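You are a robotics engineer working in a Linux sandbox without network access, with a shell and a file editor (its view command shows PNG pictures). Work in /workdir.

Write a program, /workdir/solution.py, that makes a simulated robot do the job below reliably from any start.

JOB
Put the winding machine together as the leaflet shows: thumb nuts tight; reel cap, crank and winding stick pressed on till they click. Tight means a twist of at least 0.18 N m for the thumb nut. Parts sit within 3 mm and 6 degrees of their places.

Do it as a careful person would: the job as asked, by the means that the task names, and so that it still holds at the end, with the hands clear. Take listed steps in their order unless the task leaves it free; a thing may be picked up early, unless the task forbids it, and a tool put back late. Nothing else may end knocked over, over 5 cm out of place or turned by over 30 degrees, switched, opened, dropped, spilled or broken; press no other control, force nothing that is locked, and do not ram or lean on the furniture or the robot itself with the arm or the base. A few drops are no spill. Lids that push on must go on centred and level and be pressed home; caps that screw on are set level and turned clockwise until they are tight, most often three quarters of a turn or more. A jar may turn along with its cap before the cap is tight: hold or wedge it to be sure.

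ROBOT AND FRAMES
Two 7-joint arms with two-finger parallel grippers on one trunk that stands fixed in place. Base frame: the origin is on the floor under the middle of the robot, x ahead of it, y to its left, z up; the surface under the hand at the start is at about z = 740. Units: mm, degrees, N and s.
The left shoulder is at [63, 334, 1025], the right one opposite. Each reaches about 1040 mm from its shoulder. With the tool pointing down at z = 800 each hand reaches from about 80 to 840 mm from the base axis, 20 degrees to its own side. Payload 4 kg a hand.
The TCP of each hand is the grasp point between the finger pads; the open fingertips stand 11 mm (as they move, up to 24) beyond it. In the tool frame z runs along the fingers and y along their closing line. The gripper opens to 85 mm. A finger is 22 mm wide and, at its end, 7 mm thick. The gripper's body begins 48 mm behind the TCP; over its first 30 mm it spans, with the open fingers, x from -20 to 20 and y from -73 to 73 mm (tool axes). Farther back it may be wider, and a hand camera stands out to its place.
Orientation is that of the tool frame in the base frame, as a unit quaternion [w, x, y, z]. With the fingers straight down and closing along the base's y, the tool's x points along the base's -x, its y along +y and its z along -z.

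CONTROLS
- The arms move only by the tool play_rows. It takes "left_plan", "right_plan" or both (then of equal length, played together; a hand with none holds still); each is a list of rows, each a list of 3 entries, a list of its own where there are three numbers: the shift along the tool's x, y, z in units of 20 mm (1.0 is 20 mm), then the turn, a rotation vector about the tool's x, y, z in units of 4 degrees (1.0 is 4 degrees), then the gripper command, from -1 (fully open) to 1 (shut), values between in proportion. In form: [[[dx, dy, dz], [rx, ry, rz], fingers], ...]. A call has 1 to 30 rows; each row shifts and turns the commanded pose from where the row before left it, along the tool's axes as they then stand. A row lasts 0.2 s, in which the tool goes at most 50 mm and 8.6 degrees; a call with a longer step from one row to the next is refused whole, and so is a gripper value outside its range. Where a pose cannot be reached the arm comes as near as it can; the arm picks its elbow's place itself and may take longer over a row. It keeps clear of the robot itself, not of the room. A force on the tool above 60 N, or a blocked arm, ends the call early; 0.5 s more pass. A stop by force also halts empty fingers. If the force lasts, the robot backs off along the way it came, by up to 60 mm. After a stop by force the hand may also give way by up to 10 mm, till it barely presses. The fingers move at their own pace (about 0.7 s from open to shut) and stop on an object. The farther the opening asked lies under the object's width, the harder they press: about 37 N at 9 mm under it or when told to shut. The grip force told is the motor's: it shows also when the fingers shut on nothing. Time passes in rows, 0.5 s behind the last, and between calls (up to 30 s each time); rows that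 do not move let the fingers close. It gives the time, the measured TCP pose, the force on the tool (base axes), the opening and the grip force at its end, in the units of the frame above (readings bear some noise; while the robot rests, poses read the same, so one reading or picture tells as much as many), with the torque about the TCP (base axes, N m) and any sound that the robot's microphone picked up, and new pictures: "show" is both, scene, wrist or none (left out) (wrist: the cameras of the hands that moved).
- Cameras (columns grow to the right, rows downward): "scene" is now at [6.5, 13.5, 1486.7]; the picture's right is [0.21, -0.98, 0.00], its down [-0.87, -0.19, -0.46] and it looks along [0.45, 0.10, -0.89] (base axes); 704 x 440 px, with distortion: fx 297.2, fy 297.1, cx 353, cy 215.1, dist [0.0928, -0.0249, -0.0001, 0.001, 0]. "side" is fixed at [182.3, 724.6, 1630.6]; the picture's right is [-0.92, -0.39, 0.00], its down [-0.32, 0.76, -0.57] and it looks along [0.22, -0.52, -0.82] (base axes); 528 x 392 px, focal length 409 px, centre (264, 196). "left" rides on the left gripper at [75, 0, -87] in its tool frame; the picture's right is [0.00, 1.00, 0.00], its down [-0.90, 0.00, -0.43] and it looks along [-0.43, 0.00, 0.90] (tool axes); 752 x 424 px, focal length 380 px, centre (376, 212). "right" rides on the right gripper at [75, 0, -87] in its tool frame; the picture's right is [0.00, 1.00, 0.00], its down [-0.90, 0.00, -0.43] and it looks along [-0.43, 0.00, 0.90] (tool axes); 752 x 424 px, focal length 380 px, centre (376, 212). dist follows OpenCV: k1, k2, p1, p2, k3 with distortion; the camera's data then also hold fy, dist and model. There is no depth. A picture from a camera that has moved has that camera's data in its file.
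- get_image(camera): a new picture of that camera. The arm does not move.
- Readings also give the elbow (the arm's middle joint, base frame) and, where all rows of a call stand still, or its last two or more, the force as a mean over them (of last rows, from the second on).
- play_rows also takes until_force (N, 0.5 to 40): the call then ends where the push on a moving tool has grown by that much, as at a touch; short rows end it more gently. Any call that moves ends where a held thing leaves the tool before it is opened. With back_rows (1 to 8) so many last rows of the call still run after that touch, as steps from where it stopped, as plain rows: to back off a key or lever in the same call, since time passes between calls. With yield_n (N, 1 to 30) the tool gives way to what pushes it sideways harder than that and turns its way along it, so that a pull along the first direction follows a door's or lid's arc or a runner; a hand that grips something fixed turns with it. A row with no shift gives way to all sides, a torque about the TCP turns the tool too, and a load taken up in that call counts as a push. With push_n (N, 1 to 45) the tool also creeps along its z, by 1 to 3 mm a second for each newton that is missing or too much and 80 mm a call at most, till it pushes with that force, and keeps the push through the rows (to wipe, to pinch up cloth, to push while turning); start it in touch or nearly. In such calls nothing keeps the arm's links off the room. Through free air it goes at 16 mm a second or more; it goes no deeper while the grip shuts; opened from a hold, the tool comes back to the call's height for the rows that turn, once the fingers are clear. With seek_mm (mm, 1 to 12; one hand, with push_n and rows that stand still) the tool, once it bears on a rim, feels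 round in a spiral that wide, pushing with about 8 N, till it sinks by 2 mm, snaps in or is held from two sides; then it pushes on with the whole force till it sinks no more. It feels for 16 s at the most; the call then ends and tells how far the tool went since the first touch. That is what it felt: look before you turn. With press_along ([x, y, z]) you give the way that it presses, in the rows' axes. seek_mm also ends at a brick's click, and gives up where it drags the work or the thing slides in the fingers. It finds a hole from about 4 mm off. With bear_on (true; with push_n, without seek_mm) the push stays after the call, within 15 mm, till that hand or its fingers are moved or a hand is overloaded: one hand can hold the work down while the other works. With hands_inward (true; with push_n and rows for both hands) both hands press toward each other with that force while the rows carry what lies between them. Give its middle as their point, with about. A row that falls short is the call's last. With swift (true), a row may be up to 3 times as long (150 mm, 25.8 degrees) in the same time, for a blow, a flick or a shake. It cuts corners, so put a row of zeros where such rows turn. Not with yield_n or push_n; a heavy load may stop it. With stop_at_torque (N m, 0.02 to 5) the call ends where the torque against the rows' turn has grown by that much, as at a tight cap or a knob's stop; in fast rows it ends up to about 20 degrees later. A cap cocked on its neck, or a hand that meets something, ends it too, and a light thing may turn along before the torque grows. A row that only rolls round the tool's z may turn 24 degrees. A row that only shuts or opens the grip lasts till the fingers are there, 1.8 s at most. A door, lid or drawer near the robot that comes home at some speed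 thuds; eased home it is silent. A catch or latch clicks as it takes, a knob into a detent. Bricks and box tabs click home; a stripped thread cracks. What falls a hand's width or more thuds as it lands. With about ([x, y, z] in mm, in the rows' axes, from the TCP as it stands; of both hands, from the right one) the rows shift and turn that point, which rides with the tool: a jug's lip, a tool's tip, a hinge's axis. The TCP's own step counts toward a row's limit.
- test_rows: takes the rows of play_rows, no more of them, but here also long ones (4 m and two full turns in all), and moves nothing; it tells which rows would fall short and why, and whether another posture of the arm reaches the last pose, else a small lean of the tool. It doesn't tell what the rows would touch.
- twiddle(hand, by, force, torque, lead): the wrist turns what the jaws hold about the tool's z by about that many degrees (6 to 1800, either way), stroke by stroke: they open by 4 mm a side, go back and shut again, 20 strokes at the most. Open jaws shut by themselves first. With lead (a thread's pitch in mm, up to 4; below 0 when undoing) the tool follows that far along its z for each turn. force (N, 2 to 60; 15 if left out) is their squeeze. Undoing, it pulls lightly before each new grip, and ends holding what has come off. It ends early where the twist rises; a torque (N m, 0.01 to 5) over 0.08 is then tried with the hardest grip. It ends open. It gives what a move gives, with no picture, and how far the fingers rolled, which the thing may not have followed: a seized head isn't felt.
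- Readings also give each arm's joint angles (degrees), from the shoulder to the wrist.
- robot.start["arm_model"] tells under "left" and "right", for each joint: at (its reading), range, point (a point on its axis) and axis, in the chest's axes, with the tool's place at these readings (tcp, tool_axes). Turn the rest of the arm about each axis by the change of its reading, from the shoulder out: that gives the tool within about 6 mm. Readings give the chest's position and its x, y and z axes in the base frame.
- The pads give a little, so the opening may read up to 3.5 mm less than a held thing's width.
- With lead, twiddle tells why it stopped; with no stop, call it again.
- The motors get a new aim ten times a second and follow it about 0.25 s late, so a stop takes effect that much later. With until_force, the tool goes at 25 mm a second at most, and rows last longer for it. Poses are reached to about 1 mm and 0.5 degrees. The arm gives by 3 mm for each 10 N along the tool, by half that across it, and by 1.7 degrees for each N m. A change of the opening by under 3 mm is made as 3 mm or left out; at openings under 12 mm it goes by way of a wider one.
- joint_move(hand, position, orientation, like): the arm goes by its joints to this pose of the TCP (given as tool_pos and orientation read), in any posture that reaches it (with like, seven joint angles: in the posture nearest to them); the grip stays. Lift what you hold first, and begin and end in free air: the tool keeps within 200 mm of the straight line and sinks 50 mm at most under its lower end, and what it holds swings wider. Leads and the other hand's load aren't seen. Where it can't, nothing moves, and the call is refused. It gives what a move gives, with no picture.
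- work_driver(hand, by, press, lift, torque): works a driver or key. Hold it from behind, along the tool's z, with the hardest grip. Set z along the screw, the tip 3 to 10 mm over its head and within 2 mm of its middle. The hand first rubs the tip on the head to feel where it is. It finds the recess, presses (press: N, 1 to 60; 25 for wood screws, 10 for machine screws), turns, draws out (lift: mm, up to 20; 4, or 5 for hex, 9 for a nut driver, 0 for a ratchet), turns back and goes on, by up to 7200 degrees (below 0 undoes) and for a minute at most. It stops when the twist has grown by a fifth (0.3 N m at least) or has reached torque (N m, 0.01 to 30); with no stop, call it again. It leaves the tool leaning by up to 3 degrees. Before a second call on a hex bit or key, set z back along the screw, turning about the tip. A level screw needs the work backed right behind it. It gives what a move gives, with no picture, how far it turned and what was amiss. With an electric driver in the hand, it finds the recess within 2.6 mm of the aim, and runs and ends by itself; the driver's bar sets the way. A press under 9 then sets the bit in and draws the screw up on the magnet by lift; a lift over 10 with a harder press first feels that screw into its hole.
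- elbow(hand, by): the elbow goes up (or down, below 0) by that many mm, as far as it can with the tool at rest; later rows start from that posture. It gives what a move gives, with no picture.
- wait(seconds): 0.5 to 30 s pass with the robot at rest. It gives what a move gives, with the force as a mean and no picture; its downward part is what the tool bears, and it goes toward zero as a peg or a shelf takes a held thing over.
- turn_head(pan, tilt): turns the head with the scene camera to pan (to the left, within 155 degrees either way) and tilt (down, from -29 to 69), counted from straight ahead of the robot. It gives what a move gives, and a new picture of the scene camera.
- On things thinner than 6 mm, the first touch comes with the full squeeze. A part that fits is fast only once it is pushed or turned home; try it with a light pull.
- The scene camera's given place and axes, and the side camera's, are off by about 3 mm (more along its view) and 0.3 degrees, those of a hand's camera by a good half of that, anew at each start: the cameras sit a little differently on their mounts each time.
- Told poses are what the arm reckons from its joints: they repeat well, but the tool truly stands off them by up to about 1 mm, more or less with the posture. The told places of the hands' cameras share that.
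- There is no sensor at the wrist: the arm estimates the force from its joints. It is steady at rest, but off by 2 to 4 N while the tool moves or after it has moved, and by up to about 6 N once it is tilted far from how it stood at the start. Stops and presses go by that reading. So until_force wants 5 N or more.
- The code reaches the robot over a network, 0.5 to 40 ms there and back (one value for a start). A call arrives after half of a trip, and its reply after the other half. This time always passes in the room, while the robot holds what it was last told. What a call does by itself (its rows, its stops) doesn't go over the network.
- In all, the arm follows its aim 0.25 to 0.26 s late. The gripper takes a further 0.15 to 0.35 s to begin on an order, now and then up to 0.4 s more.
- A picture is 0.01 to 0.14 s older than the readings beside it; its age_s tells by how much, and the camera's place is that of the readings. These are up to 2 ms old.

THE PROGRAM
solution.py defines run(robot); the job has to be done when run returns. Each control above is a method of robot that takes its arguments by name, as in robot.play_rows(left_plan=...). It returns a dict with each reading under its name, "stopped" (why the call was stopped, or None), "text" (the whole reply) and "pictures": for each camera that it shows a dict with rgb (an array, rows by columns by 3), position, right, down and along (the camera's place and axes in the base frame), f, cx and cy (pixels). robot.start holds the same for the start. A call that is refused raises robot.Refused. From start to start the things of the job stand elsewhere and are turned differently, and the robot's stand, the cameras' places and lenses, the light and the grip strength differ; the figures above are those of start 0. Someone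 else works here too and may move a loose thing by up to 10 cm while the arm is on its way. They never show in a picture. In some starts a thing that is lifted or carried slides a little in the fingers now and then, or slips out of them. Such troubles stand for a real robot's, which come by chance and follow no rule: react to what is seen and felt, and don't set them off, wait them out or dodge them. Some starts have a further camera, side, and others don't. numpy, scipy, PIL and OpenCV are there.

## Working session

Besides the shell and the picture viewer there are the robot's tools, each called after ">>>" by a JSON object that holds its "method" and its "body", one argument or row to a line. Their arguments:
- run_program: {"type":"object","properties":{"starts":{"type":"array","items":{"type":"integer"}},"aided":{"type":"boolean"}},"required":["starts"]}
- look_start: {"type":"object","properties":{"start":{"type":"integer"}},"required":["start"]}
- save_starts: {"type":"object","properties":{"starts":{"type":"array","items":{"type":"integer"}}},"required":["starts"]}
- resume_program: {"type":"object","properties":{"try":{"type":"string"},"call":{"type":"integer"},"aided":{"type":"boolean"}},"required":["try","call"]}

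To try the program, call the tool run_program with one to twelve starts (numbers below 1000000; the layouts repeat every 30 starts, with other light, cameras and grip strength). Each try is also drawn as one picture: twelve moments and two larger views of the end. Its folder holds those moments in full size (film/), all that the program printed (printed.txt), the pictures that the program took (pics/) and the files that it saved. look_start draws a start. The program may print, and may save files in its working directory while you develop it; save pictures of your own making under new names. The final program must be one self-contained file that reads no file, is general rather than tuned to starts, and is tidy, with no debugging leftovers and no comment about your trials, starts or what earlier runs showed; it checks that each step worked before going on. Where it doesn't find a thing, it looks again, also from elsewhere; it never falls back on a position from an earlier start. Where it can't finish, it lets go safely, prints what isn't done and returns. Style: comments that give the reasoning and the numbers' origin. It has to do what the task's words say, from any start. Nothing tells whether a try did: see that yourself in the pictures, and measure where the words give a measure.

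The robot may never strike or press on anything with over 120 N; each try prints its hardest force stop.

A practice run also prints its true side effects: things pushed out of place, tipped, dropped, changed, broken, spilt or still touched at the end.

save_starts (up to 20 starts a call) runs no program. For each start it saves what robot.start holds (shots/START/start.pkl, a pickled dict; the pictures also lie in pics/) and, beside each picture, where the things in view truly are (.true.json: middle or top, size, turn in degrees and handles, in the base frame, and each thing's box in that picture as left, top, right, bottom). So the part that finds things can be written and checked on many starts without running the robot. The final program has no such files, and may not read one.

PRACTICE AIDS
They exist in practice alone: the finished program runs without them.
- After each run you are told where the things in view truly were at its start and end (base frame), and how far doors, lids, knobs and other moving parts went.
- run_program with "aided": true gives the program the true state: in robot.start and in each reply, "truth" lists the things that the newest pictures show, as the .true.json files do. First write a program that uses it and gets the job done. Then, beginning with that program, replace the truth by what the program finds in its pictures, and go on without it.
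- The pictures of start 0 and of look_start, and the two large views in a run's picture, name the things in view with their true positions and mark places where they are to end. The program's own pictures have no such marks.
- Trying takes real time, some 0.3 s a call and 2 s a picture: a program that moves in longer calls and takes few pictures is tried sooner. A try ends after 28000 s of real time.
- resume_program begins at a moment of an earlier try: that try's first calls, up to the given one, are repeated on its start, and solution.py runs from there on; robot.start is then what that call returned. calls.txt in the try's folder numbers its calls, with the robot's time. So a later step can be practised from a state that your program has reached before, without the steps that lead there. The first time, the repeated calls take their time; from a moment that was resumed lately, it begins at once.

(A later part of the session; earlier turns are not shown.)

View /workdir/end_montage_019.png

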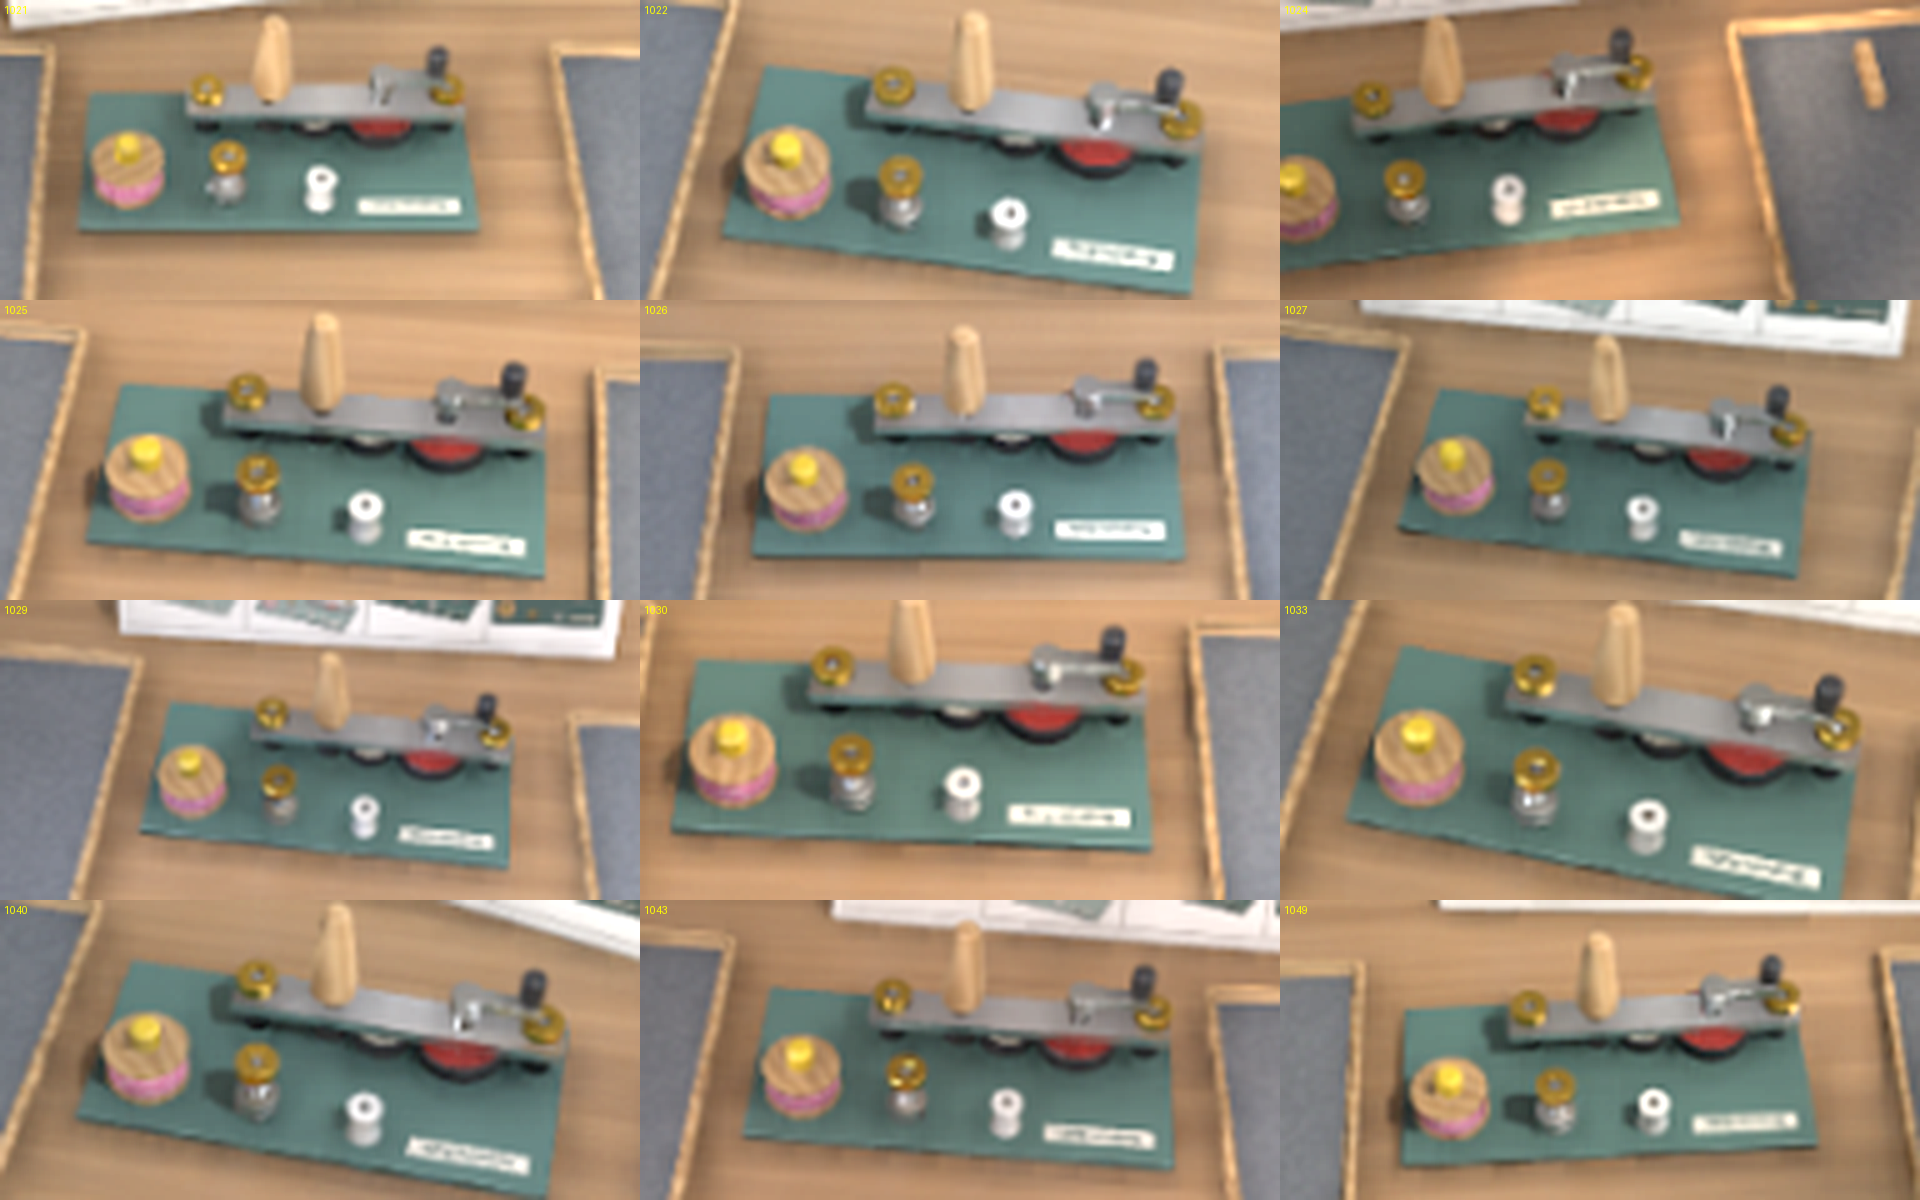

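```bash
cd /workdir; python3 - <<'E'
from PIL import Image
import numpy as np
a=Image.open('runs/019_start1021/film/00_0s.png').convert('RGB').crop((370,160,500,240)).resize((910,560),Image.LANCZOS)
b=Image.open('runs/019_start1021/film/11_1588s.png').convert('RGB').crop((370,160,500,240)).resize((910,560),Image.LANCZOS)
o=Image.new('RGB',(1820,560)); o.paste(a,(0,0)); o.paste(b,(910,0))
x=np.array(o).astype(float); Image.fromarray(np.clip((x/np.percentile(x,99.7))**0.8*255,0,255).astype(np.uint8)).save('tray_before_after_1021.png')
E
grep -n -i -E "rest|cradle|wooden|holder|block" solution.py | head -30; for d in runs/019_*; do cmp $d/solution.py solution.py; done; grep -h -c "slipped out" runs/019_*/printed.txt
```

```text
263:    face = radius - 2.5                                 # the rest is the rubber tyre
307:    'block': Model([Box((-6, -15, 0), (6, 15, 6), 'beige')]),    # the crank's rest in its tray
320:TRESTLE = Model([Box((-5, -25, 0), (5, 25, 12))])       # two carry the bridge bar, 40 mm from its middle
330:    """One picture with its camera. blockers are (model, pose) pairs that may
333:    def __init__(self, picture, mount_error=Pose(), grey=(4.3, 0, 0), blockers=()):
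342:        self.blockers, self.mask = list(blockers), None
366:        for model, pose in self.blockers:
375:            for model, pose in self.blockers[:1]:
543:    """A model resting in one stance, as cameras above it see it: its roughly
683:               'disc': 2, 'spring': 1, 'roller': 1, 'reel': 1, 'stick': 1, 'crank': 1, 'cap': 1, 'block': 1})
684:REVERSIBLE = {'sleeve', 'spring', 'roller', 'reel', 'idler wheel', 'bridge bar', 'block'}   # alike at both ends
685:ROUND = set(KIT) - {'bridge bar', 'crank', 'block'}
689:def resting(model, R, lift=0.0):
690:    """The pose in which the model, turned by R, rests on z = lift with its middle over the origin."""
696:def ways_to_rest(kind):
697:    """The plans of a part, one for each way in which it can rest."""
701:        return Plan(model, resting(model, R, lift), np.arange(0, span, step))
703:    if kind == 'block':
706:        return [all_round(np.eye(3), 180, 2, lift) for lift in (TRESTLE.hi[2], 0)]
710:    # A turned part rests on a side of its profile's hull that lies under its middle.
771:        """A part that leans on something rests in none of the expected ways,
782:    Kinds not found clearly at first are sought more widely among the rest."""
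790:                things = [Thing(kind, pose) for plan in ways_to_rest(kind)
940:        """Degrees to spare at the joint nearest to its end or to a singular
997:        """Goes straight from goal to goal, resting a row at each so that no corner is cut."""
1038:        view.blockers.append((hand_model(round(self.opening)), view.tool))
1250:    def nearest_arms(self, point):
1313:        view.blockers += [(thing.model, thing.pose) for thing in self.machine(arm)[1:]]
1347:            view.blockers += [(thing.model, thing.pose) for thing in self.machine(arm)[1:]]
1356:            on_trestles = thing.kind == 'bridge bar' and thing.pose.t[2] > TABLE + TRAY_FLOOR + 9
1
0
0
2
0
2
0
0
1
0
1
2
```

View /workdir/tray_before_after_1021.png

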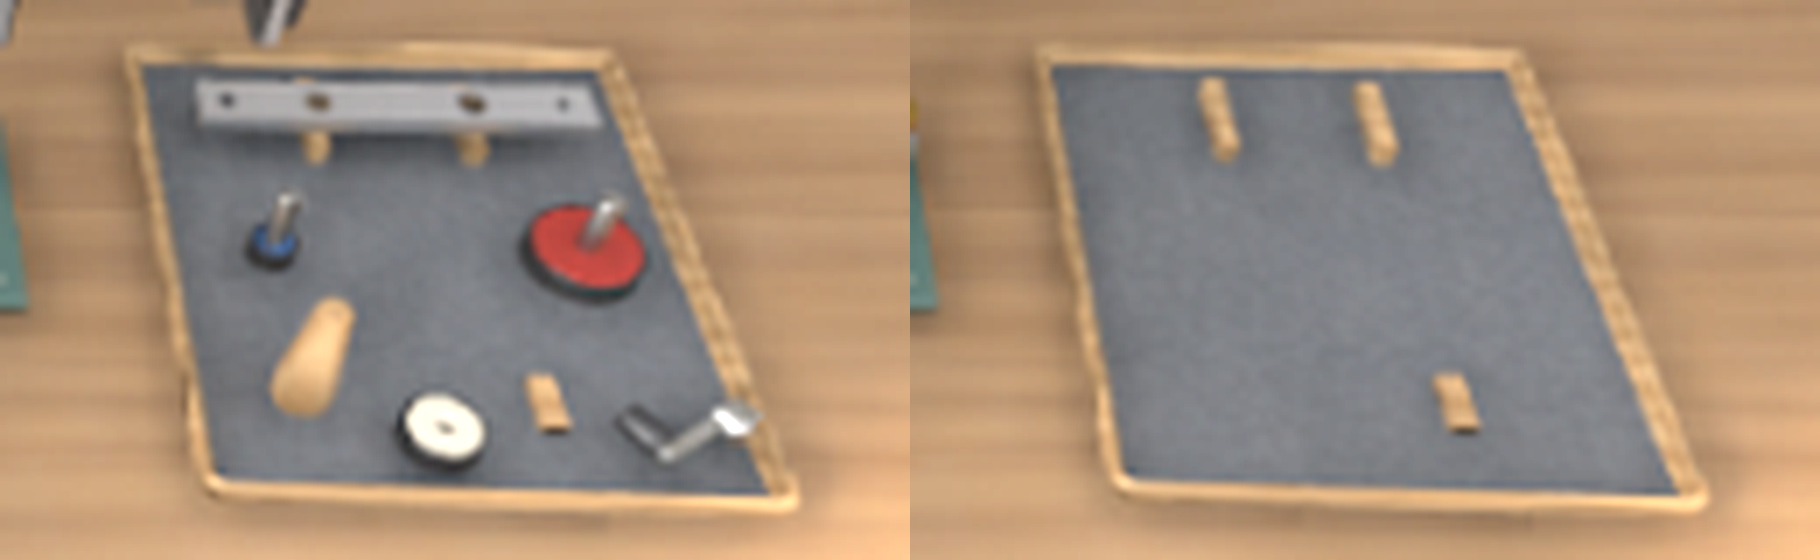

